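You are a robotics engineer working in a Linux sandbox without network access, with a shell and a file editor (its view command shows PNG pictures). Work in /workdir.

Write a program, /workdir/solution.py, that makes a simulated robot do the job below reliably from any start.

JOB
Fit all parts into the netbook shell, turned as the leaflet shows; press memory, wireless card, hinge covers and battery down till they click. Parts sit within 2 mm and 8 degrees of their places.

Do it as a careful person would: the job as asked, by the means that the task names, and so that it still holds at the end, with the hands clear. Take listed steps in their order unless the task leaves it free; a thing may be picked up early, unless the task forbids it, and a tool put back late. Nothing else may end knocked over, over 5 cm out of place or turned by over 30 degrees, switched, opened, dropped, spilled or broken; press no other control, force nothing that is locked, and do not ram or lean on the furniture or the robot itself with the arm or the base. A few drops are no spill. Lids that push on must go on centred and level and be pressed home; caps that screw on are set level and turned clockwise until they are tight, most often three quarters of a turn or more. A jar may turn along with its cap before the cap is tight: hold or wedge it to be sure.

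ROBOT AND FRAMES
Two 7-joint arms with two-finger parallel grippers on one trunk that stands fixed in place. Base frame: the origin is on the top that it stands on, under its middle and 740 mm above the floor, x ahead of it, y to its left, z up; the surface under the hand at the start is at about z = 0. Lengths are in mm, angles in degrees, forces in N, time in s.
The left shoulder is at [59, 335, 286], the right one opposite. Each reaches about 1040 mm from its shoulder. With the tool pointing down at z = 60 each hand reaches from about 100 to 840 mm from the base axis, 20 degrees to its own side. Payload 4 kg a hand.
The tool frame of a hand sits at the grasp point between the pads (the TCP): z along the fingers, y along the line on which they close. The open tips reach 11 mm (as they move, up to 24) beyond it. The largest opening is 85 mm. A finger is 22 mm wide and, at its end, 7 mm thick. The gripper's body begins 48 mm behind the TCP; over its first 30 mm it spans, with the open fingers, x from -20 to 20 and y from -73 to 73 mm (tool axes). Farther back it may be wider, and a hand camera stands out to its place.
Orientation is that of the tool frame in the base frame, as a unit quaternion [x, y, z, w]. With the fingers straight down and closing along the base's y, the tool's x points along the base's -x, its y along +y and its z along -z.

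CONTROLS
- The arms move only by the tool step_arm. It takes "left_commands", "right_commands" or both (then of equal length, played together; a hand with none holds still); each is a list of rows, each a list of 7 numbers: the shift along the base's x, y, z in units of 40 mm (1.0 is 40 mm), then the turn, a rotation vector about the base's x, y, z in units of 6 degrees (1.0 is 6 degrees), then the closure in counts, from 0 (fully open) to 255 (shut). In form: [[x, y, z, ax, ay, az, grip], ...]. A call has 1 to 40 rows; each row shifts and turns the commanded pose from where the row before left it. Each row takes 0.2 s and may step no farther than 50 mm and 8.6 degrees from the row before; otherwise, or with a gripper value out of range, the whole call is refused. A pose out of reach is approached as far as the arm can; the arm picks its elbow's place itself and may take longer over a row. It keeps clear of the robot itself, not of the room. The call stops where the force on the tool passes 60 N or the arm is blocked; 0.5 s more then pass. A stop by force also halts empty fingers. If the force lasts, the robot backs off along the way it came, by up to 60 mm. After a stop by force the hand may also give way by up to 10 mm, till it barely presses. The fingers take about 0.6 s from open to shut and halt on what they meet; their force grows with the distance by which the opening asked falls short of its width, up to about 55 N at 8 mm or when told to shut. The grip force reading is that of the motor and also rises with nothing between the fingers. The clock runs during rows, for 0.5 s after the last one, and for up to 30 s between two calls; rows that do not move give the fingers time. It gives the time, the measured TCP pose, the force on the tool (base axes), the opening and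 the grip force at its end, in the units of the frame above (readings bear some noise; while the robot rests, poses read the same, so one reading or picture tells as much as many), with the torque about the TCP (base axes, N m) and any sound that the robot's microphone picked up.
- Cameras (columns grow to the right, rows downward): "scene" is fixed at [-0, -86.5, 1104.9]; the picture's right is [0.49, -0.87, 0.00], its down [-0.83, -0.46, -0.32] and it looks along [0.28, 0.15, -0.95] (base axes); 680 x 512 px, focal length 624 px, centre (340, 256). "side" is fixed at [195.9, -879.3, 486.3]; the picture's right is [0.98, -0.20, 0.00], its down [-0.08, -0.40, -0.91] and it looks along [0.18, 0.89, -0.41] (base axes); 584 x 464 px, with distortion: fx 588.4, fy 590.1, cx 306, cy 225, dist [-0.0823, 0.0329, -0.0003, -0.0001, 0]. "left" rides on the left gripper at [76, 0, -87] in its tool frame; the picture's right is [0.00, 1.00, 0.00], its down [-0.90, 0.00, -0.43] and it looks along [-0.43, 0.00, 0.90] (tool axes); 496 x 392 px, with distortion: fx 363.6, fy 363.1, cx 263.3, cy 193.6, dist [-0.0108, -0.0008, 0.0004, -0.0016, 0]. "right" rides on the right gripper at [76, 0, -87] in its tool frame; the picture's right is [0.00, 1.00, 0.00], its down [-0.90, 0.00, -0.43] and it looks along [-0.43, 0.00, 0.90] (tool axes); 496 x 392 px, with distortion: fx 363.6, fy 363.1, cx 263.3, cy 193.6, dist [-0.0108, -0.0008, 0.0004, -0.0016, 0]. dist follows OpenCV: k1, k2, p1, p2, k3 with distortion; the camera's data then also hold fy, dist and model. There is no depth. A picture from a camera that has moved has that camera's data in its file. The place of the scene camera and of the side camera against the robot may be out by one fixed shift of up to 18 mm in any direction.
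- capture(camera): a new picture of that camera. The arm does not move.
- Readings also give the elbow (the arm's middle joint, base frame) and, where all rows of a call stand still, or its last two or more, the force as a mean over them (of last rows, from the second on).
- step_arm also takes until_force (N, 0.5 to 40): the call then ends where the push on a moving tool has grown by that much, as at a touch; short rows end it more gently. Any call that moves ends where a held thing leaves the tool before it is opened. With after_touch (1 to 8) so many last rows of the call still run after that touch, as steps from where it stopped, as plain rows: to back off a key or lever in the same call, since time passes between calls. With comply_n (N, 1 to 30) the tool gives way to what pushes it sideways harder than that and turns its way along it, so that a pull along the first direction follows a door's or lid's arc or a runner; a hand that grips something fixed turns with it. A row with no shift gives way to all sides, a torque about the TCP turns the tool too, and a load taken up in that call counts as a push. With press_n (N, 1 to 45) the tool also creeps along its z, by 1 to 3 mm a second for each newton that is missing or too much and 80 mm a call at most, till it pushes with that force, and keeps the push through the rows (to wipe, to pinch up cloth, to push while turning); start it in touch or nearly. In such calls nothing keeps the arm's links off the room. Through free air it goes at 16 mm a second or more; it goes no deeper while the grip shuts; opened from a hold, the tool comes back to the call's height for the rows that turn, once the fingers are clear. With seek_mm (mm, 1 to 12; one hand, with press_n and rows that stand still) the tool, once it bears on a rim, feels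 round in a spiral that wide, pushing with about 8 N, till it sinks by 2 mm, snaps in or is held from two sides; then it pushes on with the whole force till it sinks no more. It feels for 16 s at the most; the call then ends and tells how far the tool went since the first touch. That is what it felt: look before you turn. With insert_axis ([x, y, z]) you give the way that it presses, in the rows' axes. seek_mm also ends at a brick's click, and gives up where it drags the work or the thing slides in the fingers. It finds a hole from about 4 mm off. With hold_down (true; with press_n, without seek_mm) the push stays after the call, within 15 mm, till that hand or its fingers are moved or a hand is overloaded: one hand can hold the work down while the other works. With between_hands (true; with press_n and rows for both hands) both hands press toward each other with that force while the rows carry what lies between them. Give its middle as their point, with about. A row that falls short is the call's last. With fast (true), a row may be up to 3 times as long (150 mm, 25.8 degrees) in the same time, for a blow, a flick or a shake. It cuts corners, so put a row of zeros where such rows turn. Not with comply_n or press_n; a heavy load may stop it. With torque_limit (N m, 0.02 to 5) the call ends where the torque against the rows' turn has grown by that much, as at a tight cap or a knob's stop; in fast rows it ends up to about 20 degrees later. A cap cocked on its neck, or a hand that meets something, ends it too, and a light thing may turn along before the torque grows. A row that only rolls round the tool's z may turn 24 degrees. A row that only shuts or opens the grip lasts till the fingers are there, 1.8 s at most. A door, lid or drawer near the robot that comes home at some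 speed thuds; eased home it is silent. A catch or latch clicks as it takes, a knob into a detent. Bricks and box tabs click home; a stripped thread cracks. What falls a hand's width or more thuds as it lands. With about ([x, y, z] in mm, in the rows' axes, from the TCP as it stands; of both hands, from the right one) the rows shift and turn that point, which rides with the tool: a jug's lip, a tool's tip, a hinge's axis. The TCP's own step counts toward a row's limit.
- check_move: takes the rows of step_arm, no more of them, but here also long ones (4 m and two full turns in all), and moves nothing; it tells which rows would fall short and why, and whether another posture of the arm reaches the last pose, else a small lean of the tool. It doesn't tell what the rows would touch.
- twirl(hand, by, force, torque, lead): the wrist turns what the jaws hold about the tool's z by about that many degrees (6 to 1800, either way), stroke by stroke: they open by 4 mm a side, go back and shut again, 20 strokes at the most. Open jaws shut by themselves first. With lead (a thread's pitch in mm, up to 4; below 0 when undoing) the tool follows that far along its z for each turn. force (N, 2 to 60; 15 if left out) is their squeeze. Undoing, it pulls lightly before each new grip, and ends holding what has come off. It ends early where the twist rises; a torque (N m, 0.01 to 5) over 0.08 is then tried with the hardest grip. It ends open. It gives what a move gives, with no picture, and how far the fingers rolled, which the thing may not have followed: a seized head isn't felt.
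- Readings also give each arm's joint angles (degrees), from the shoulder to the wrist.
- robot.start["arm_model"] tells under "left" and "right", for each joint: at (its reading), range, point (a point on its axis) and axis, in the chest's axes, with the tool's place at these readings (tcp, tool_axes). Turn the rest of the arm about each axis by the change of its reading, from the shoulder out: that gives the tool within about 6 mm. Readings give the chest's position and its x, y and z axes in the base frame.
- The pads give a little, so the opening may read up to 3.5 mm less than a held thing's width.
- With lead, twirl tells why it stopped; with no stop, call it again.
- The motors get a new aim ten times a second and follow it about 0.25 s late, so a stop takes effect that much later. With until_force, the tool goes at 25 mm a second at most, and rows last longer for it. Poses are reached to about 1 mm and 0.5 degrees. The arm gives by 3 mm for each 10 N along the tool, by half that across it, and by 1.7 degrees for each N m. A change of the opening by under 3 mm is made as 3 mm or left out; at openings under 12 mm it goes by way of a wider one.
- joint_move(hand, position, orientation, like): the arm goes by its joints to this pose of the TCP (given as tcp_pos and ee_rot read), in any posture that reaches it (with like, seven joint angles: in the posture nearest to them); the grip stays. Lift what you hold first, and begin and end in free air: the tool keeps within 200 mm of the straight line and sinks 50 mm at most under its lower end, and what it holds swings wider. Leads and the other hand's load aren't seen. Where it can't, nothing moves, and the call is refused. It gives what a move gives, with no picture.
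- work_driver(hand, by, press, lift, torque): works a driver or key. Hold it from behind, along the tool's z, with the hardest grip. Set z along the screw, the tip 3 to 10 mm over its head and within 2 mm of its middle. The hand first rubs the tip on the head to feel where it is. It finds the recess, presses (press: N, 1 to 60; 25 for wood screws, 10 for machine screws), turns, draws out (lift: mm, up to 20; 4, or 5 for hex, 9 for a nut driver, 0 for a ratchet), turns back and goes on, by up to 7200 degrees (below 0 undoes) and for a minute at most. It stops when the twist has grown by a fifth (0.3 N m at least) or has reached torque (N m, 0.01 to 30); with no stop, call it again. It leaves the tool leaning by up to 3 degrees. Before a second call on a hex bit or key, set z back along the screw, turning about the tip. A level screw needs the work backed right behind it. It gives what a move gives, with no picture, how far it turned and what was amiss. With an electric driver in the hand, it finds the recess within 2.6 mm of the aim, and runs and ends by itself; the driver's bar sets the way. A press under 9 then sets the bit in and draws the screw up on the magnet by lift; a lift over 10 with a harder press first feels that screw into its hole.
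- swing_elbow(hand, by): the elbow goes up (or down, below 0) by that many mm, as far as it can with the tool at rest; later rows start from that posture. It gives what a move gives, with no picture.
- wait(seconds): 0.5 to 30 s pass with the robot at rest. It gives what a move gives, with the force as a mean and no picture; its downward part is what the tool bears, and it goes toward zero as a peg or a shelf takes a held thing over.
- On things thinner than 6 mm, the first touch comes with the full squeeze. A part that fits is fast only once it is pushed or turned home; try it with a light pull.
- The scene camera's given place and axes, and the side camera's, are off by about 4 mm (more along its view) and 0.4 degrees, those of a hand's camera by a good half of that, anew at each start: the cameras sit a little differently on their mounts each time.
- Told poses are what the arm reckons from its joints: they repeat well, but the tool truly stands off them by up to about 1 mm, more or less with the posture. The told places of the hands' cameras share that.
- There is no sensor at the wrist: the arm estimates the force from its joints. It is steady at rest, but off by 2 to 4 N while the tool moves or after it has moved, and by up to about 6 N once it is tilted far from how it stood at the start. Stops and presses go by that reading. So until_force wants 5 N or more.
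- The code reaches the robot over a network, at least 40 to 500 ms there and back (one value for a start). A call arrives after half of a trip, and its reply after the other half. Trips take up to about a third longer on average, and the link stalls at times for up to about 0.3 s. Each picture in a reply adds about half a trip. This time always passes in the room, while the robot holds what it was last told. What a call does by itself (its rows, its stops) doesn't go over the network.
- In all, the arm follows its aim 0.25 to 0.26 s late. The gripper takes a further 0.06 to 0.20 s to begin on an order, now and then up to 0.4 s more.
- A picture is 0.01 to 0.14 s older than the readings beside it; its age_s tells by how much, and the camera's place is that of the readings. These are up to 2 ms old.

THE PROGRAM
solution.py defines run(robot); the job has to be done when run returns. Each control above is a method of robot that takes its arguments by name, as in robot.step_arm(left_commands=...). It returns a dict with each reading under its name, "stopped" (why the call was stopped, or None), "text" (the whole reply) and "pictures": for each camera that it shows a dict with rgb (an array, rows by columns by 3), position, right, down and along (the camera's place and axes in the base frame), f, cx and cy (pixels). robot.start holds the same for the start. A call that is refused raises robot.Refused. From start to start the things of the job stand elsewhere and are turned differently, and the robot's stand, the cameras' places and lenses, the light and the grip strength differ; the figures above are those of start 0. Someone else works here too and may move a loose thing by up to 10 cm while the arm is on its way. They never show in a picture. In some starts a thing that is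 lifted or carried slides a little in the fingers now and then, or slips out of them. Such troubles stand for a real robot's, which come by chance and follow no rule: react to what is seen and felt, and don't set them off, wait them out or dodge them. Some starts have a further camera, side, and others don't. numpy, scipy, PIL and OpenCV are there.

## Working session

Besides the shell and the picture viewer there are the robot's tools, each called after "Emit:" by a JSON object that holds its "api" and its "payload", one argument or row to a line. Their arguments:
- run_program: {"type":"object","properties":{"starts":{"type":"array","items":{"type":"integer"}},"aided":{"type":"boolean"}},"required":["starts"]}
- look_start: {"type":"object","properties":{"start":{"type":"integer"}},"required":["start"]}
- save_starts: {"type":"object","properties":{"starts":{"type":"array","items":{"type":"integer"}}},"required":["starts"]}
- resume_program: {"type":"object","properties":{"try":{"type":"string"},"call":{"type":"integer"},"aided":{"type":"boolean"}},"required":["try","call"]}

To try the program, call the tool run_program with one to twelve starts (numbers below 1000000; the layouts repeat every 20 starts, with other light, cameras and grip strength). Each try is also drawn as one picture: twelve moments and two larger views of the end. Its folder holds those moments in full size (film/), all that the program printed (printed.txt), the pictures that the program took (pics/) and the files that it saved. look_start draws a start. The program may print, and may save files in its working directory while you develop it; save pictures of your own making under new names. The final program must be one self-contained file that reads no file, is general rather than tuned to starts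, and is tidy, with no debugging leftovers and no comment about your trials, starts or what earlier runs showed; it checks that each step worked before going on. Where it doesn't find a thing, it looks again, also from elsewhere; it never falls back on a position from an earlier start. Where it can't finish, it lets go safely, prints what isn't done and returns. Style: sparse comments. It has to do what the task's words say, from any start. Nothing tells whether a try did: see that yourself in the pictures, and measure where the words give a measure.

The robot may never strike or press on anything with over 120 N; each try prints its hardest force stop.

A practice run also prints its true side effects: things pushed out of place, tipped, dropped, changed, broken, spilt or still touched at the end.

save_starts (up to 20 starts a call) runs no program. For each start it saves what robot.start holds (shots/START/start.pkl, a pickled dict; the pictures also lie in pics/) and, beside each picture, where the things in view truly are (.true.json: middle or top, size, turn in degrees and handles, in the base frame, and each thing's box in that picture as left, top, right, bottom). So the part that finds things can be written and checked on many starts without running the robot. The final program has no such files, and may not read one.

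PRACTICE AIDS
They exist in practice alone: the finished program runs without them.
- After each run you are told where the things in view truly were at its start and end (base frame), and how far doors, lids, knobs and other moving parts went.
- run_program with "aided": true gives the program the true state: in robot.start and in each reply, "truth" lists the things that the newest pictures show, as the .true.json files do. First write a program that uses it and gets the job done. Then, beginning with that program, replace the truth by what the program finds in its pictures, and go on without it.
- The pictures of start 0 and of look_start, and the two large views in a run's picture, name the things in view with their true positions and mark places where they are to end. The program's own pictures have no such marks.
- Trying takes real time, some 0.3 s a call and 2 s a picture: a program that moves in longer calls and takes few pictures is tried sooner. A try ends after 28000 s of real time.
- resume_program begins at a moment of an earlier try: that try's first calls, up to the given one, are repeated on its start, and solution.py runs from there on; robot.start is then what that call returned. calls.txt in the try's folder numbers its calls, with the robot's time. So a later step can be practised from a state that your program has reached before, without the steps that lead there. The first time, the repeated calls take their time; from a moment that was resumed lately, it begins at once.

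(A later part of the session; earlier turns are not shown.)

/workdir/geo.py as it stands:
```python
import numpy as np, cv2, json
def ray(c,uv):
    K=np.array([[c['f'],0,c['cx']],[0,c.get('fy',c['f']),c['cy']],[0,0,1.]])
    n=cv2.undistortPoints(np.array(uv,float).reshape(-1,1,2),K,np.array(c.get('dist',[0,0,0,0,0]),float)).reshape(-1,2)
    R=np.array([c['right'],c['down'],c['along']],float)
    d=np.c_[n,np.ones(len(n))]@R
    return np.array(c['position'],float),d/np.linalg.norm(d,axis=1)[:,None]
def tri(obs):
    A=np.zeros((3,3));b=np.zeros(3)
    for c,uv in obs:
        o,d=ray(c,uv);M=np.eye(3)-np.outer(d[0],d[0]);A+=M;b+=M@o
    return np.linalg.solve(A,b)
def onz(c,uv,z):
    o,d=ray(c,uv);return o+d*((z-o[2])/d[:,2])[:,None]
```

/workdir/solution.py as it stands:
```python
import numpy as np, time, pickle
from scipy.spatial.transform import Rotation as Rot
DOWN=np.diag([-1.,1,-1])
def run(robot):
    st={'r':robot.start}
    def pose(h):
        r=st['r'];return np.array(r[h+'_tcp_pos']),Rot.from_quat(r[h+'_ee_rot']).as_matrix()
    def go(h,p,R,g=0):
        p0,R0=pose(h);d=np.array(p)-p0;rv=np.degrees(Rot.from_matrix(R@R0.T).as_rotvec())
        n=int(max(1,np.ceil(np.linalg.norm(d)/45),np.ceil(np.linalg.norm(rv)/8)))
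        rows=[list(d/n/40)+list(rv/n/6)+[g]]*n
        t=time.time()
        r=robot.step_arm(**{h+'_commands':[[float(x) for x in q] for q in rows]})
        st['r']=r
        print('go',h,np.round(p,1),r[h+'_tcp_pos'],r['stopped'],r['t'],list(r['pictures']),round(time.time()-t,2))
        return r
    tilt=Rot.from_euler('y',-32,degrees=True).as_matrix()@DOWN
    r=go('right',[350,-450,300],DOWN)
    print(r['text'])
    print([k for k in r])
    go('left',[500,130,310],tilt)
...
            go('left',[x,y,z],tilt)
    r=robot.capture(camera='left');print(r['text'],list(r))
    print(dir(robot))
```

Emit:
{"api": "run_program", "payload": {
  "starts": [0]
}}

```text
start 0: the program ran to its end; ended at 24 s after 15 calls; force stops 0; side effects: none; picture: runs/002_start0/film.png
truly, at the start (base frame, mm): green main board middle [451.0, 347.0, 16.0], turned -20.0 degrees; coin cell middle [196.0, 315.0, 18.0], turned -90.0 degrees; copper heat sink middle [415.0, 186.0, 14.0], turned 170.0 degrees; flat fan middle [327.0, 321.0, 14.0], turned -101.0 degrees; port board middle [409.0, -254.0, 19.0], turned -136.0 degrees; flash drive middle [436.0, -205.0, 13.0], turned -94.0 degrees; card reader middle [351.0, -198.0, 14.0], turned -110.0 degrees; charging inlet middle [339.0, -298.0, 16.0], turned -108.0 degrees; netbook speaker middle [126.0, 272.0, 8.0], turned -176.0 degrees; drive buffer middle [462.0, -327.0, 15.0], turned 0.0 degrees; lid hinge middle [483.0, 7.0, 14.0], turned 2.0 degrees; netbook speaker middle [44.0, 83.0, 8.0], turned -50.0 degrees; drive buffer middle [492.0, -363.0, 7.0], turned -107.0 degrees; lid hinge middle [274.0, -279.0, 17.0], turned 80.0 degrees; blue memory module middle [256.0, 290.0, 17.0], turned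 -90.0 degrees; wireless card middle [259.0, 200.0, 17.0], turned -84.0 degrees
truly, at the end (base frame, mm): green main board middle [451.0, 347.0, 16.0], turned -20.0 degrees; coin cell middle [196.0, 315.0, 18.0], turned -90.0 degrees; copper heat sink middle [415.0, 186.0, 14.0], turned 170.0 degrees; flat fan middle [327.0, 321.0, 14.0], turned -101.0 degrees; port board middle [409.0, -254.0, 19.0], turned -136.0 degrees; flash drive middle [436.0, -205.0, 13.0], turned -94.0 degrees; card reader middle [351.0, -198.0, 14.0], turned -110.0 degrees; charging inlet middle [339.0, -298.0, 16.0], turned -108.0 degrees; netbook speaker middle [126.0, 272.0, 8.0], turned -176.0 degrees; drive buffer middle [462.0, -327.0, 15.0], turned 0.0 degrees; lid hinge middle [483.0, 7.0, 14.0], turned 2.0 degrees; netbook speaker middle [44.0, 83.0, 8.0], turned -50.0 degrees; drive buffer middle [492.0, -363.0, 7.0], turned -107.0 degrees; lid hinge middle [274.0, -279.0, 17.0], turned 80.0 degrees; blue memory module middle [256.0, 290.0, 17.0], turned -90.0 degrees; wireless card middle [259.0, 200.0, 17.0], turned -84.0 degrees
[350.5, -450.0, 299.7] None 3.1 [] 1.63
t: 3.1
left_tcp_pos: [485.6, 243.6, 256.4]
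left_ee_rot: [0.0, 1.0, -0.002, 0.001]
left_force: [0.2, 0.0, -0.1]
left_moment: [0.03, 0.02, -0.02]
left_grip_width: 85.1
left_finger_force: 0.1
left_joint angles: [-12.5, 23.4, -34.2, 91.1, 13.6, 69.6, 155.8]
left_elbow: [218.0, 372.2, 673.0]
right_tcp_pos: [350.5, -450.0, 299.7]
right_ee_rot: [0.0, 1.0, 0.002, 0.001]
right_force: [2.0, 0.6, 0.3]
right_moment: [-0.08, 0.36, 0.08]
right_grip_width: 85.1
right_finger_force: 0.1
right_joint angles: [-91.0, 23.4, -91.7, 104.3, 23.8, 77.4, 173.7]
right_elbow: [45.1, -490.9, 675.1]
right joints allow a turn about the tool's z of: [360.0, -50.0]
chest position: [0.1, -0.0, 285.7]
chest axes: [[1.0, -0.0001, 0.0], [0.0001, 1.0, 0.0], [0.0, 0.0, 1.0]]
['stopped', 'text', 't', 'left_tcp_pos', 'left_ee_rot', 'left_force', 'left_moment', 'left_grip_width', 'left_finger_force', 'left_joint angles', 'left_elbow', 'right_tcp_pos', 'right_ee_rot', 'right_force', 'right_moment', 'right_grip_width', 'right_finger_force', 'right_joint angles', 'right_elbow', "right joints allow a turn about the tool's z of", 'chest position', 'chest axes', 'pictures']
go left [500 130 310] [499.9, 129.8, 310.5] None 4.7 [] 0.86
go left [594 130 288] [594.6, 130.7, 287.3] None 6.4 [] 0.89
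go left [594  30 288] [593.0, 28.9, 288.1] None 8.1 [] 1.09
go left [594 -70 288] [594.7, -69.6, 287.9] None 9.5 [] 0.84
go left [ 594 -170  288] [594.1, -170.0, 287.9] None 11.0 [] 0.89
go left [ 552 -170  203] [551.9, -169.5, 203.9] None 12.5 [] 0.91
go left [552 -70 203] [551.6, -70.1, 203.3] None 13.9 [] 1.03
go left [552  30 203] [552.4, 30.0, 202.4] None 15.3 [] 0.83
go left [552 130 203] [551.2, 130.2, 202.8] None 17.0 [] 0.96
go left [510 130 118] [511.1, 129.3, 118.2] None 18.6 [] 0.92
go left [510  30 118] [508.6, 29.9, 116.9] None 20.0 [] 0.94
go left [510 -70 118] [512.0, -69.1, 119.2] None 22.2 [] 1.18
go left [ 510 -170  118] [508.9, -169.9, 118.0] None 23.6 [] 0.82
taken ['stopped', 'text', 'taken', 'pictures']
['Refused', '__class__', '__delattr__', '__dict__', '__dir__', '__doc__', '__eq__', '__firstlineno__', '__format__', '__ge__', '__getattr__', '__getattribute__', '__getstate__', '__gt__', '__hash__', '__init__', '__init_subclass__', '__le__', '__lt__', '__module__', '__ne__', '__new__', '__reduce__', '__reduce_ex__', '__repr__', '__setattr__', '__sizeof__', '__static_attributes__', '__str__', '__subclasshook__', '__weakref__', '_answer', '_n', 'start']
```

```bash
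cd /workdir; ls -R runs | head -40; cat runs/002_start0/calls.txt | head -5
cat > ex.py <<'E'
import numpy as np, time, pickle
from scipy.spatial.transform import Rotation as Rot
DOWN=np.diag([-1.,1,-1])
def rz(a): return Rot.from_euler('z',a,degrees=True).as_matrix()
def ry(a): return Rot.from_euler('y',a,degrees=True).as_matrix()
def rx(a): return Rot.from_euler('x',a,degrees=True).as_matrix()
class Ex:
    def __init__(s,robot):
        s.robot=robot;s.r=robot.start;s.cmd={h:s.pose(h) for h in('left','right')};s.g={'left':0,'right':0};s.shots=[];s.log=open('log.txt','w')
    def pose(s,h):
        return np.array(s.r[h+'_tcp_pos']),Rot.from_quat(s.r[h+'_ee_rot']).as_matrix()
    def go(s,h,p,R=None,g=None,step=45,still=0,**kw):
        p0,R0=s.cmd[h]
        if R is None:R=R0
        if g is not None:s.g[h]=g
        p=np.array(p,float);d=p-p0;rv=np.degrees(Rot.from_matrix(R@R0.T).as_rotvec())
        n=int(max(1,np.ceil(np.linalg.norm(d)/step),np.ceil(np.linalg.norm(rv)/8)))
        rows=[[float(x) for x in list(d/n/40)+list(rv/n/6)+[s.g[h]]]]*n+[[0,0,0,0,0,0,s.g[h]]]*still
        r=s.robot.step_arm(**{h+'_commands':rows},**kw);s.r=r;s.cmd[h]=(p,R)
        pm,Rm=s.pose(h)
        e=np.degrees(Rot.from_matrix(Rm@R.T).as_rotvec())
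        extra=[l for l in r['text'].split('\n') if not l.startswith(('left_','right_','chest','t:'))]
        print('go',h,np.round(p,1),np.round(pm-p,1),np.round(e,1),'F',r[h+'_force'],'w',r[h+'_grip_width'],r[h+'_finger_force'],r[h+'_joint angles'],r['t'],extra,file=s.log,flush=True)
        if r['stopped'] or np.linalg.norm(pm-p)>6:s.cmd[h]=(pm,Rm)
        return r
    def cap(s,h,tag=''):
        r=s.robot.capture(camera=h);c=dict(r['pictures'][h]);c['tag']=tag;c['hand']=h
        if h in s.cmd:
            c['tcp'],c['R']=s.pose(h);c['width']=s.r[h+'_grip_width']
        s.shots.append(c);return c
    def save(s): pickle.dump(s.shots,open('shots.pkl','wb'))
E
cat > body.py <<'E'
def run(robot):
    e=Ex(robot)
    tilt=ry(-32)@DOWN
    e.go('right',[350,-450,300],DOWN)
    e.go('left',[500,130,310],tilt)
    for z,x in ((288,594),(203,552),(118,510)):
        for y in (130,30,-70,-170)[::(1 if z!=203 else -1)]:
            e.go('left',[x,y,z],tilt);t=time.time();e.cap('left','leaf');print(round(time.time()-t,2),end=' ')
    e.go('left',[400,0,200],DOWN);e.cap('left','shell')
    up=ry(25.5)@DOWN
    e.go('left',[330,0,200],up);e.cap('left','shell')
    for x,y in ((370,-70),(370,0),(370,70),(290,70),(290,0),(290,-70)):
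        e.go('left',[x,y,75],up);e.cap('left','shell')
    for x,y in ((290,-90),(290,0),(290,90),(380,90),(380,0),(380,-90)):
        e.go('left',[x,y,65],DOWN);e.cap('left','shell')
    e.save()
E
cat ex.py body.py > solution.py
```

```text
runs:
002_start0

runs/002_start0:
calls.txt
film
film.png
pics
printed.txt
solution.py

runs/002_start0/film:
00_0s.png
01_0s.png
02_6s.png
03_6s.png
04_13s.png
05_13s.png
06_19s.png
07_19s.png
08_24s.png
09_24s.png
10_24s.png
11_24s.png

runs/002_start0/pics:
000_left.json
000_left.png
000_right.json
000_right.png
000_scene.json
000_scene.png
000_side.json
000_side.png
019_left.json
019_left.png
1 3.1 s step_arm
2 4.7 s step_arm
3 6.4 s step_arm
4 8.1 s step_arm
5 9.5 s step_arm
```

Emit:
{"api": "run_program", "payload": {
  "starts": [0]
}}

```text
start 0: the program ran to its end; ended at 63 s after 54 calls; force stops 0; side effects: none; picture: runs/003_start0/film.png
truly, at the start (base frame, mm): green main board middle [451.0, 347.0, 16.0], turned -20.0 degrees; coin cell middle [196.0, 315.0, 18.0], turned -90.0 degrees; copper heat sink middle [415.0, 186.0, 14.0], turned 170.0 degrees; flat fan middle [327.0, 321.0, 14.0], turned -101.0 degrees; port board middle [409.0, -254.0, 19.0], turned -136.0 degrees; flash drive middle [436.0, -205.0, 13.0], turned -94.0 degrees; card reader middle [351.0, -198.0, 14.0], turned -110.0 degrees; charging inlet middle [339.0, -298.0, 16.0], turned -108.0 degrees; netbook speaker middle [126.0, 272.0, 8.0], turned -176.0 degrees; drive buffer middle [462.0, -327.0, 15.0], turned 0.0 degrees; lid hinge middle [483.0, 7.0, 14.0], turned 2.0 degrees; netbook speaker middle [44.0, 83.0, 8.0], turned -50.0 degrees; drive buffer middle [492.0, -363.0, 7.0], turned -107.0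 degrees; lid hinge middle [274.0, -279.0, 17.0], turned 80.0 degrees; blue memory module middle [256.0, 290.0, 17.0], turned -90.0 degrees; wireless card middle [259.0, 200.0, 17.0], turned -84.0 degrees
truly, at the end (base frame, mm): green main board middle [451.0, 347.0, 16.0], turned -20.0 degrees; coin cell middle [196.0, 315.0, 18.0], turned -90.0 degrees; copper heat sink middle [415.0, 186.0, 14.0], turned 170.0 degrees; flat fan middle [327.0, 321.0, 14.0], turned -101.0 degrees; port board middle [409.0, -254.0, 19.0], turned -136.0 degrees; flash drive middle [436.0, -205.0, 13.0], turned -94.0 degrees; card reader middle [351.0, -198.0, 14.0], turned -110.0 degrees; charging inlet middle [339.0, -298.0, 16.0], turned -108.0 degrees; netbook speaker middle [126.0, 272.0, 8.0], turned -176.0 degrees; drive buffer middle [462.0, -327.0, 15.0], turned 0.0 degrees; lid hinge middle [483.0, 7.0, 14.0], turned 2.0 degrees; netbook speaker middle [44.0, 83.0, 8.0], turned -50.0 degrees; drive buffer middle [492.0, -363.0, 7.0], turned -107.0 degrees; lid hinge middle [274.0, -279.0, 17.0], turned 80.0 degrees; blue memory module middle [256.0, 290.0, 17.0], turned -90.0 degrees; wireless card middle [259.0, 200.0, 17.0], turned -84.0 degrees
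0.56 0.52 0.5 0.56 0.48 0.54 0.52 0.56 0.68 0.59 0.53 0.75
```

```bash
cd /workdir; ls runs/003_start0; cut -c1-200 runs/003_start0/log.txt | tail -16; python3 -c "
import pickle,cv2,numpy as np
from geo import *
S=pickle.load(open('runs/003_start0/shots.pkl','rb'))
L=[s for s in S if s['tag']=='leaf']
def proj(c,P):
    R=np.array([c['right'],c['down'],c['along']],float);q=(P-c['position'])@R.T
    K=np.array([[c['f'],0,c['cx']],[0,c.get('fy',c['f']),c['cy']],[0,0,1.]])
    return cv2.projectPoints(q.reshape(-1,1,3),np.zeros(3),np.zeros(3),K,np.array(c['dist'],float))[0].reshape(-1,2)
ims=[cv2.rotate(s['rgb'][:,:,::-1],cv2.ROTATE_180)[100:] for s in L]
cv2.imwrite('v/a.png',np.vstack([np.hstack(ims[:4]),np.hstack(ims[4:8][::-1]),np.hstack(ims[8:])]))
"
```

```text
calls.txt
film
film.png
log.txt
pics
printed.txt
shots.pkl
solution.py
go left [510. -70. 118.] [ 0.1 -0.1  0.2] [0.3 0.1 0.1] F [1.1, -0.3, -0.5] w 85.1 0.1 [47.0, 41.4, -11.7, 94.6, 58.2, 40.4, 80.7] 28.9 ["left joints allow a turn about the tool's z of: [100.0, -350.0
go left [ 510. -170.  118.] [0.  0.2 0.1] [0.3 0.1 0.1] F [0.7, -0.8, 1.0] w 85.1 0.0 [52.5, 50.6, -14.8, 74.9, 53.1, 51.7, 86.5] 30.9 ["left joints allow a turn about the tool's z of: [90.0, -330.0]"
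go left [400.   0. 200.] [ 0.3 -0.5  0.7] [-0.2 -0.2 -0.3] F [0.4, -0.9, 0.9] w 85.1 0.2 [21.4, 32.5, -35.8, 89.5, 20.4, 64.4, 118.6] 33.4 ["left joints allow a turn about the tool's z of: [90.0, -360
go left [330.   0. 200.] [-0.2  0.3  0.2] [-0.1 -0.1  0. ] F [0.1, -0.3, 2.2] w 85.1 0.1 [16.3, 42.1, -41.2, 82.0, 6.2, 80.2, 124.9] 36.3 ["left joints allow a turn about the tool's z of: [100.0, -360
go left [370. -70.  75.] [-0.3  0.1 -0.4] [0. 0. 0.] F [-3.2, 1.1, 1.1] w 85.1 0.0 [25.0, 59.6, -36.5, 70.3, 12.0, 74.1, 124.5] 38.9 ["left joints allow a turn about the tool's z of: [80.0, -350.0]"]
go left [370.   0.  75.] [-0.5  1.   1.2] [-0.2 -0.1  0.1] F [-0.7, 0.0, 1.7] w 85.1 0.2 [16.6, 55.1, -37.4, 82.0, 12.8, 69.2, 128.0] 40.6 ["left joints allow a turn about the tool's z of: [80.0, -360
go left [370.  70.  75.] [-0.4  1.1  0.1] [-0.1 -0.1  0.1] F [0.0, -0.1, 2.9] w 85.1 0.0 [8.9, 51.4, -36.8, 90.9, 13.3, 65.9, 133.1] 42.5 ["left joints allow a turn about the tool's z of: [90.0, -360.
go left [290.  70.  75.] [0.8 0.3 0.5] [0. 0. 0.] F [0.0, 0.0, 2.3] w 85.1 0.1 [10.3, 46.6, -39.1, 104.6, 11.8, 56.3, 127.5] 45.0 ["left joints allow a turn about the tool's z of: [110.0, -360.0]"]
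go left [290.   0.  75.] [0.2 1.1 1.3] [0. 0. 0.] F [0.5, -0.6, 1.5] w 85.1 0.1 [18.6, 50.2, -39.1, 95.7, 11.1, 59.5, 122.3] 47.6 ["left joints allow a turn about the tool's z of: [100.0, -360.0]"]
go left [290. -70.  75.] [-0.4  1.1  0.8] [ 0.3  0.2 -0.2] F [0.4, -0.4, 1.7] w 85.1 0.0 [27.3, 54.1, -37.4, 84.5, 9.7, 64.1, 118.9] 49.3 ["left joints allow a turn about the tool's z of: [100.0, -350
go left [290. -90.  65.] [0.2 0.6 1.3] [0. 0. 0.] F [1.7, 0.6, 2.3] w 85.1 0.2 [45.1, 42.8, -25.3, 97.7, 24.2, 45.0, 98.2] 51.6 ["left joints allow a turn about the tool's z of: [110.0, -350.0]"]
go left [290.   0.  65.] [ 0.4 -0.4  1.2] [0.  0.1 0. ] F [0.3, -0.5, 1.7] w 85.1 0.0 [36.6, 36.4, -26.1, 112.7, 25.8, 36.7, 100.6] 54.1 ["left joints allow a turn about the tool's z of: [110.0, -360.
go left [290.  90.  65.] [0.4 0.  0.8] [-0.2  0.   0. ] F [1.8, -0.8, -0.4] w 85.1 0.0 [27.1, 30.5, -25.1, 125.9, 26.5, 28.5, 107.3] 55.9 ["left joints allow a turn about the tool's z of: [110.0, -360
go left [380.  90.  65.] [-0.1  0.6  1.5] [0.  0.1 0. ] F [-1.2, -0.8, 1.3] w 85.1 0.0 [17.7, 36.3, -27.0, 113.3, 26.8, 36.7, 117.9] 58.3 ["left joints allow a turn about the tool's z of: [90.0, -360.
go left [380.   0.  65.] [-0.1 -0.1  0.7] [0.  0.1 0. ] F [-0.9, -0.9, 1.0] w 85.1 0.0 [28.2, 41.6, -27.1, 101.5, 26.1, 43.3, 111.3] 61.0 ["left joints allow a turn about the tool's z of: [100.0, -360
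go left [380. -90.  65.] [0.5 0.  0.9] [0.3 0.1 0. ] F [0.7, 0.6, 0.7] w 85.1 0.1 [37.8, 47.9, -25.8, 86.5, 24.4, 51.5, 108.4] 62.8 ["left joints allow a turn about the tool's z of: [90.0, -350.0]"]
```

View /workdir/v/a.png

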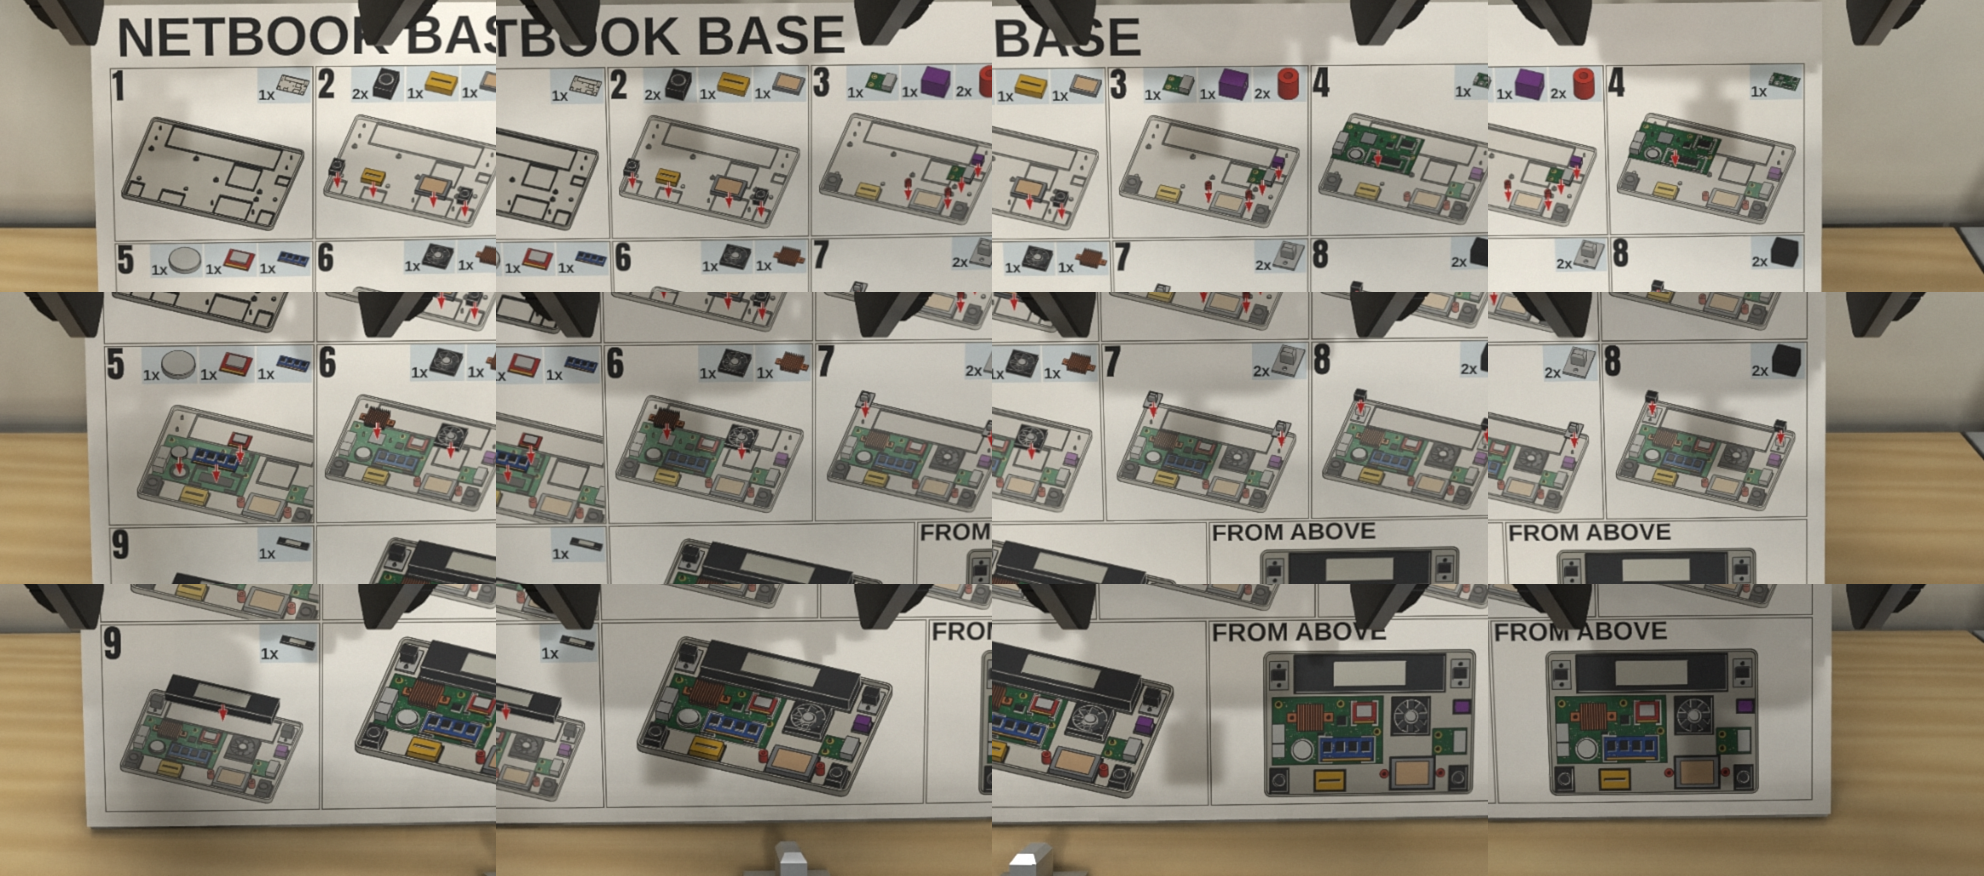

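```bash
cd /workdir; python3 -c "
import pickle,cv2,numpy as np
S=pickle.load(open('runs/003_start0/shots.pkl','rb'))
L=[cv2.rotate(s['rgb'][:,:,::-1],cv2.ROTATE_180)[100:] for s in S if s['tag']=='leaf']
a=cv2.resize(L[11][55:220,45:285],None,fx=4,fy=4,interpolation=cv2.INTER_LANCZOS4)
b=cv2.resize(L[9][50:215,135:405],None,fx=4,fy=4,interpolation=cv2.INTER_LANCZOS4)
cv2.imwrite('v/a.png',np.hstack([a,b]))
L=[cv2.rotate(s['rgb'][:,:,::-1],cv2.ROTATE_180) for s in S if s['tag']=='shell']
ims=[cv2.resize(L[i],None,fx=1.6,fy=1.6,interpolation=cv2.INTER_CUBIC) for i in (1,8,10,12)]
cv2.imwrite('v/b.png',np.vstack([np.hstack(ims[:2]),np.hstack(ims[2:])]))
"
```

```text
(no output)
```

View /workdir/v/a.png

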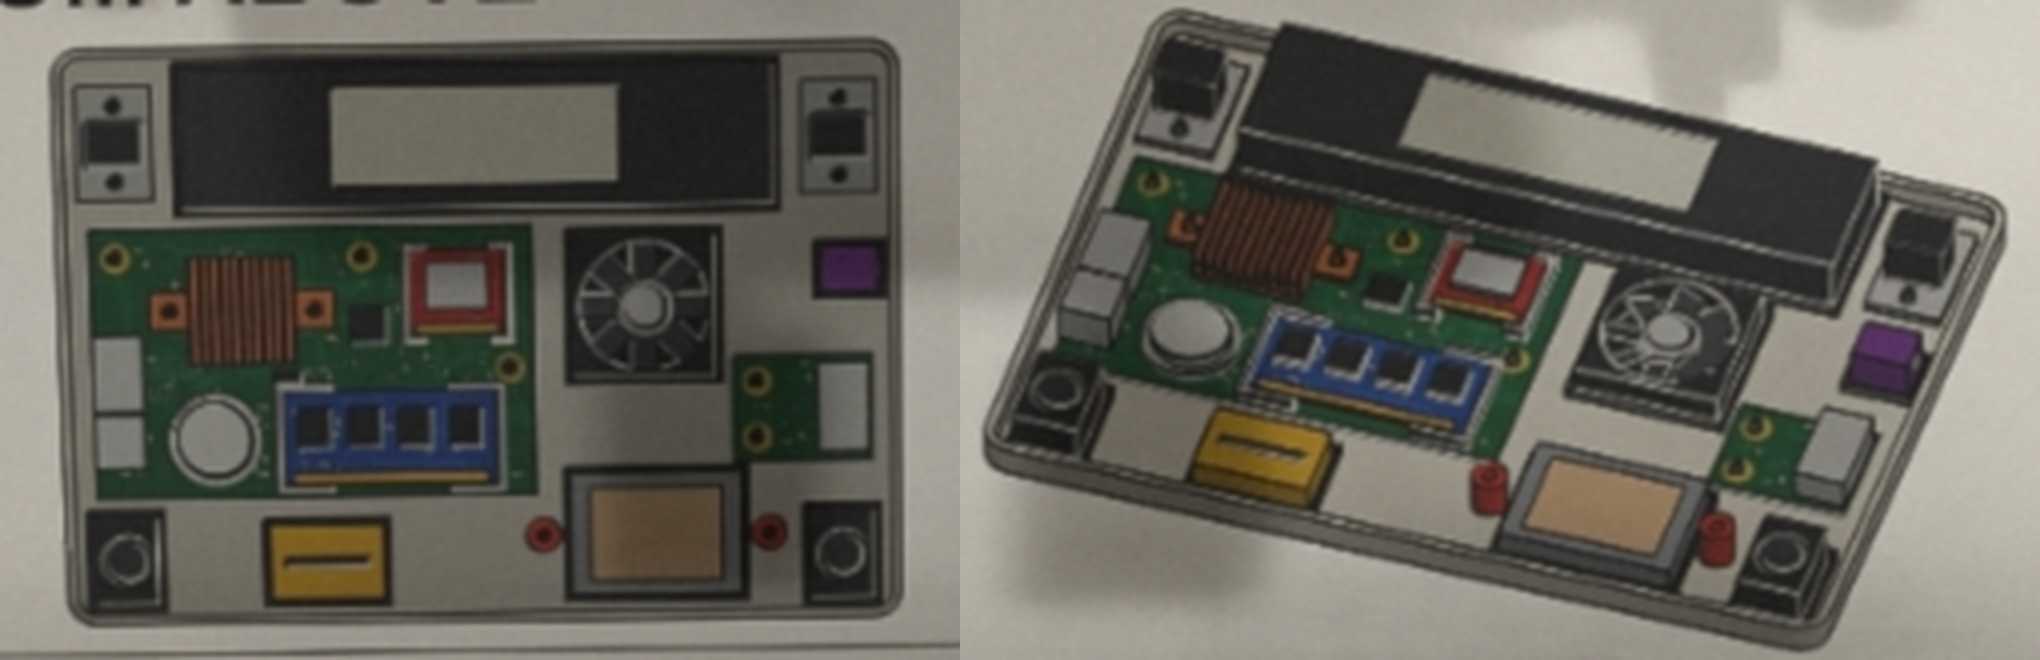

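View /workdir/v/b.png

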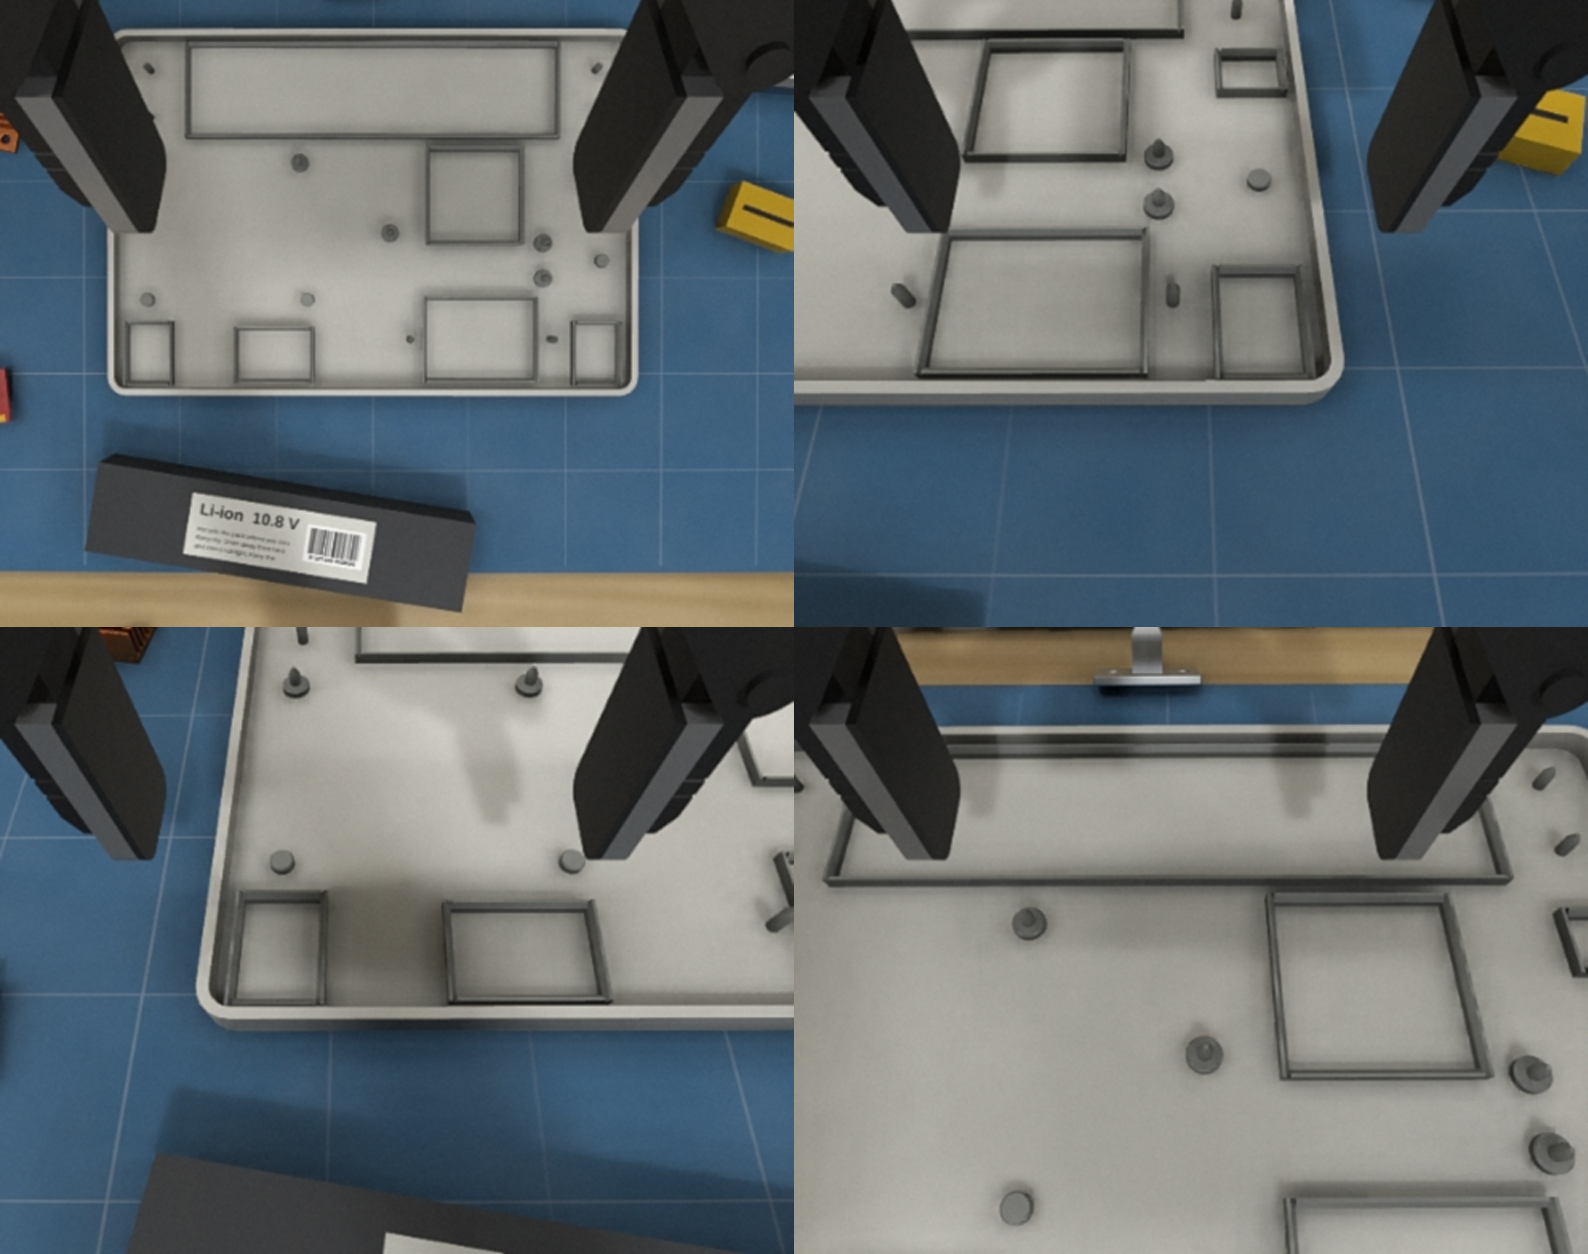

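```bash
cd /workdir; cat > body.py <<'E'
def run(robot):
    e=Ex(robot)
    print([k for k in robot.start if k not in('text',)][-3:], str(robot.start['truth'])[:200])
    L={'board':(469,255),'coin':(246,315),'sink':(373,212),'fan':(365,322),'mem':(306,290),'wifi':(309,200),'spk':(154,60),'shellL':(410,70)}
    Rr={'drive':(486,-205),'reader':(419,-192),'inlet':(346,-307),'hinge':(373,-261),'buf':(418,-284),'port':(522,-342),'shellR':(410,-80)}
    def look(h,name,P,yaw,off,z):
        R=rz(yaw)@DOWN
        p=np.array([P[0],P[1],z])-R[:,0]*off
        e.go(h,p,R);c=e.cap(h,name);c['truth']=e.robot_last
    cap0=e.cap
    def cap(h,tag=''):
        r=robot.capture(camera=h);c=dict(r['pictures'][h]);c['tag']=tag;c['hand']=h
        c['tcp'],c['R']=e.pose(h);c['width']=e.r[h+'_grip_width'];e.robot_last=r.get('truth');e.shots.append(c);return c
    e.cap=cap
    e.go('right',[400,-420,300],DOWN)
    for h,parts,sg in(('left',L,1),('right',Rr,-1)):
        if h=='right':
            e.go('left',[400,400,250],rz(180)@DOWN)
        p=e.cmd[h][0]
        e.go(h,[400,250*sg,150],DOWN)
        for k,yaw in enumerate((0,80,170,260)):
            e.go(h,[400,250*sg,100],rz(sg*yaw)@DOWN)
            for name,P in parts.items():
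                if name=='board':
                    for dy in(-40,40):
                        look(h,name,(P[0],P[1]+dy),sg*yaw,25,60)
                    look(h,name,P,sg*yaw,25,110)
                else:
                    look(h,name,P,sg*yaw,-5,52)
                    if k%2==0 and not(name in('drive','port') and k==0):look(h,name,P,sg*yaw,45,52)
            e.go(h,[400,250*sg,100])
    e.save()
E
cat ex.py body.py > solution.py
```

```text
(no output)
```

Emit:
{"api": "run_program", "payload": {
  "starts": [18],
  "aided": true
}}

```text
start 18: the program ran to its end; ended at 248 s after 208 calls; force stops 0; side effects: none; picture: runs/004_start18/film.png
truly, at the start (base frame, mm): green main board middle [469.0, 255.0, 23.0], turned -90.0 degrees; coin cell middle [246.0, 315.0, 18.0], turned -90.0 degrees; copper heat sink middle [373.0, 212.0, 14.0], turned -95.0 degrees; flat fan middle [365.0, 322.0, 14.0], turned 58.0 degrees; port board middle [522.0, -342.0, 16.0], turned 28.0 degrees; flash drive middle [486.0, -205.0, 13.0], turned -94.0 degrees; card reader middle [419.0, -192.0, 14.0], turned -83.0 degrees; charging inlet middle [346.0, -307.0, 16.0], turned 163.0 degrees; netbook speaker middle [200.0, 142.0, 11.0], turned -56.0 degrees; drive buffer middle [590.0, -250.0, 7.0], turned 25.0 degrees; lid hinge middle [342.0, -163.0, 17.0], turned -102.0 degrees; netbook speaker middle [154.0, 60.0, 8.0], turned 37.0 degrees; drive buffer middle [418.0, -284.0, 15.0], turned 22.0 degrees; lid hinge middle [373.0, -261.0, 17.0], turned -175.0 degrees; blue memory module middle [306.0, 290.0, 17.0], turned -90.0 degrees; wireless card middle [309.0, 200.0, 17.0], turned -84.0 degrees
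truly, at the end (base frame, mm): green main board middle [469.0, 255.0, 23.0], turned -90.0 degrees; coin cell middle [246.0, 315.0, 18.0], turned -90.0 degrees; copper heat sink middle [373.0, 212.0, 14.0], turned -95.0 degrees; flat fan middle [365.0, 322.0, 14.0], turned 58.0 degrees; port board middle [522.0, -342.0, 16.0], turned 28.0 degrees; flash drive middle [486.0, -205.0, 13.0], turned -94.0 degrees; card reader middle [419.0, -192.0, 14.0], turned -83.0 degrees; charging inlet middle [346.0, -307.0, 16.0], turned 163.0 degrees; netbook speaker middle [200.0, 142.0, 11.0], turned -56.0 degrees; drive buffer middle [590.0, -250.0, 7.0], turned 25.0 degrees; lid hinge middle [342.0, -163.0, 17.0], turned -102.0 degrees; netbook speaker middle [154.0, 60.0, 8.0], turned 37.0 degrees; drive buffer middle [418.0, -284.0, 15.0], turned 22.0 degrees; lid hinge middle [373.0, -261.0, 17.0], turned -175.0 degrees; blue memory module middle [306.0, 290.0, 17.0], turned -90.0 degrees; wireless card middle [309.0, 200.0, 17.0], turned -84.0 degrees
['truth', 'pictures', 'arm_model'] [{'name': 'green main board', 'centre': [469.0, 255.0, 23.0], 'size': [140.0, 86.0, 15.0], 'yaw': -90.0, 'tilt': 0, 'foot_top_z': [15.0, 30.0]}, {'name': 'coin cell', 'centre': [246.0, 315.0, 18.0], '
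```

```bash
cd /workdir; cat >> geo.py <<'E'
def proj(c,P):
    R=np.array([c['right'],c['down'],c['along']],float);q=(np.array(P,float).reshape(-1,3)-c['position'])@R.T
    K=np.array([[c['f'],0,c['cx']],[0,c.get('fy',c['f']),c['cy']],[0,0,1.]])
    return cv2.projectPoints(q.reshape(-1,1,3),np.zeros(3),np.zeros(3),K,np.array(c.get('dist',[0]*5),float))[0].reshape(-1,2)
def tile(ims,n):
    h=max(i.shape[0] for i in ims);w=max(i.shape[1] for i in ims)
    ims=[cv2.copyMakeBorder(i,0,h-i.shape[0],0,w-i.shape[1],0) for i in ims]
    while len(ims)%n: ims.append(np.zeros_like(ims[0]))
    return np.vstack([np.hstack(ims[i:i+n]) for i in range(0,len(ims),n)])
E
python3 -c "
import pickle,cv2,numpy as np
from geo import *
S=pickle.load(open('runs/004_start18/shots.pkl','rb'))
n={}
for s in S:
  for t in s['truth']: n[t['name'],tuple(t['centre'])]=t
for k,t in n.items():
  if k[0].split()[-1] not in 'board cell sink fan drive reader inlet speaker buffer hinge module card': print(t)
L=[cv2.rotate(s['rgb'][:,:,::-1],cv2.ROTATE_180) for s in S if s['tag']=='board']
cv2.imwrite('v/a.png',tile(L,4))
"; awk '{print $1,$2,$3,$4,$5,$6,$7,$8,$9}' runs/004_start18/log.txt | head -3; grep -o '\[[-0-9., ]*\] [0-9.]* \["' runs/004_start18/log.txt | awk 'NR%8==0'
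```

```text
go right [ 400. -420. 300.] [0.2 0.5 0.1]
go left [400. 250. 150.] [-0.4 -0.2 -0.1] [
go left [400. 250. 100.] [ 0.1 0.1 -0.2]
[-2.0, 34.1, -30.9, 126.6, 37.2, 28.5, 122.0] 16.6 ["
[54.1, 29.2, -23.0, 135.0, 32.7, 20.9, 74.6] 31.1 ["
[-4.6, 30.6, -16.2, 108.2, 12.4, 43.0, 81.5] 46.3 ["
[6.0, 24.8, -9.0, 121.5, 7.0, 34.0, -10.1] 71.2 ["
[-2.7, 26.3, -15.2, 140.4, 25.4, 15.7, -25.2] 91.4 ["
[16.3, 24.2, 4.5, 121.7, -3.7, 34.2, -89.4] 111.4 ["
[57.6, 28.0, -16.5, 135.6, 24.4, 19.2, -175.6] 136.7 ["
[-14.2, 49.8, -51.9, 108.1, 51.9, 49.6, 115.0] 154.8 ["
[3.8, 49.0, -50.7, 108.5, 51.3, 48.8, 97.9] 170.4 ["
[-15.6, 36.8, -32.4, 120.9, 36.6, 32.4, 56.4] 185.9 ["
[15.5, 30.7, -8.8, 125.6, 10.8, 24.1, -22.8] 202.2 ["
[-11.6, 37.2, -12.3, 110.6, 13.2, 33.6, 0.8] 219.3 ["
[18.4, 28.9, 9.6, 129.5, -12.3, 22.2, -78.8] 237.6 ["
```

View /workdir/v/a.png

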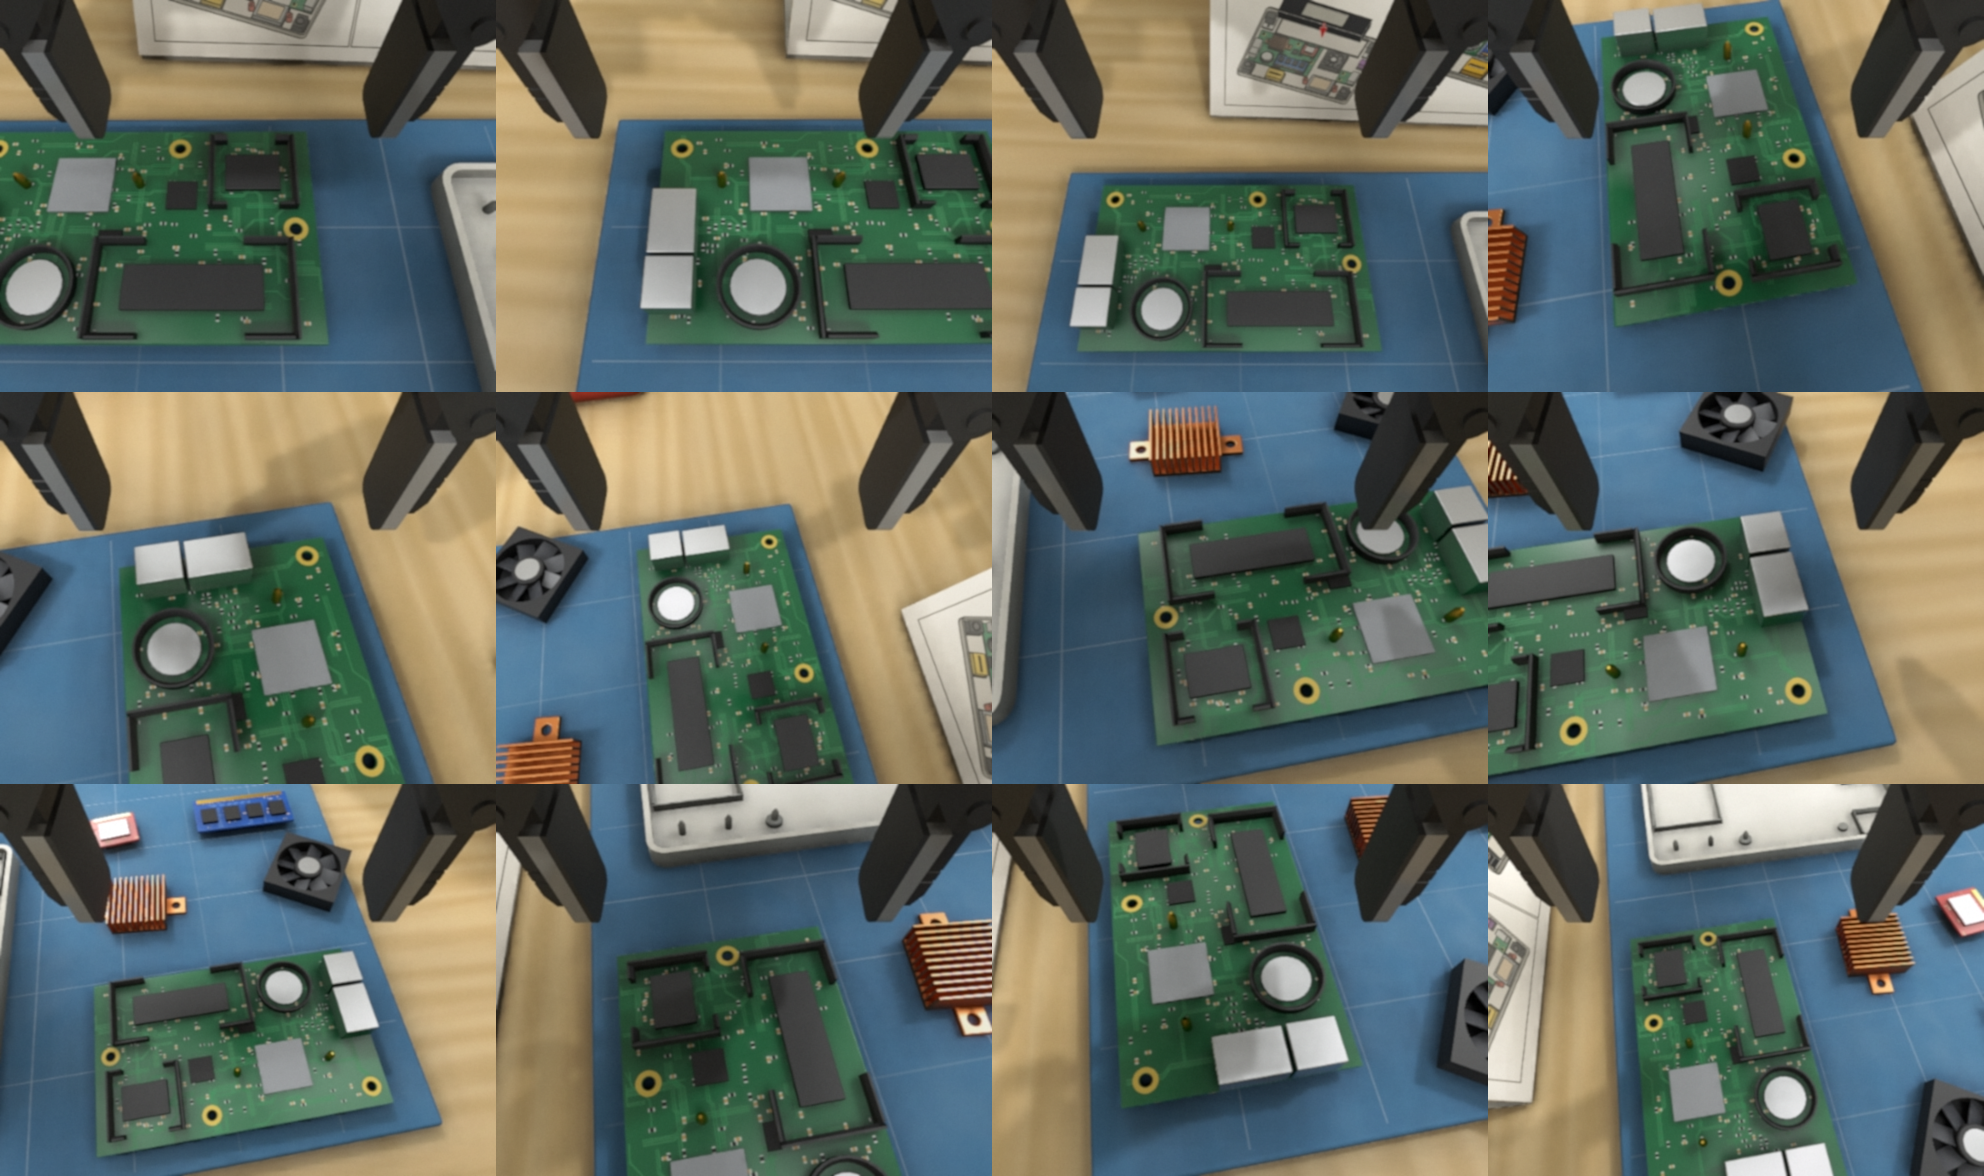

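```bash
cd /workdir; python3 -c "
import pickle,cv2,numpy as np
from geo import *
S=pickle.load(open('runs/004_start18/shots.pkl','rb'))
P={'coin':(246,315,18,24),'sink':(373,212,14,48),'fan':(365,322,14,52),'mem':(306,290,17,58),'wifi':(309,200,17,36),'spk':(154,60,8,30),'drive':(486,-205,13,52),'reader':(419,-192,14,38),'inlet':(346,-307,16,24),'hinge':(373,-261,17,36),'buf':(418,-284,15,18),'port':(522,-342,16,46)}
rows=[]
for n,p in P.items():
  ims=[]
  for s in [s for s in S if s['tag']==n]:
    u=proj(s,p[:3])[0];k=363/np.linalg.norm(np.array(p[:3])-s['position'])*p[3]*0.75
    f=150/k
    M=np.array([[-f,0,150+f*u[0]],[0,-f,130+f*u[1]]])
    ims.append(cv2.warpAffine(s['rgb'][:,:,::-1],M,(300,260),flags=cv2.INTER_CUBIC))
  rows.append(tile(ims,6))
cv2.imwrite('v/a.png',np.vstack(rows[:6]));cv2.imwrite('v/b.png',np.vstack(rows[6:]))
"
```

```text
(no output)
```

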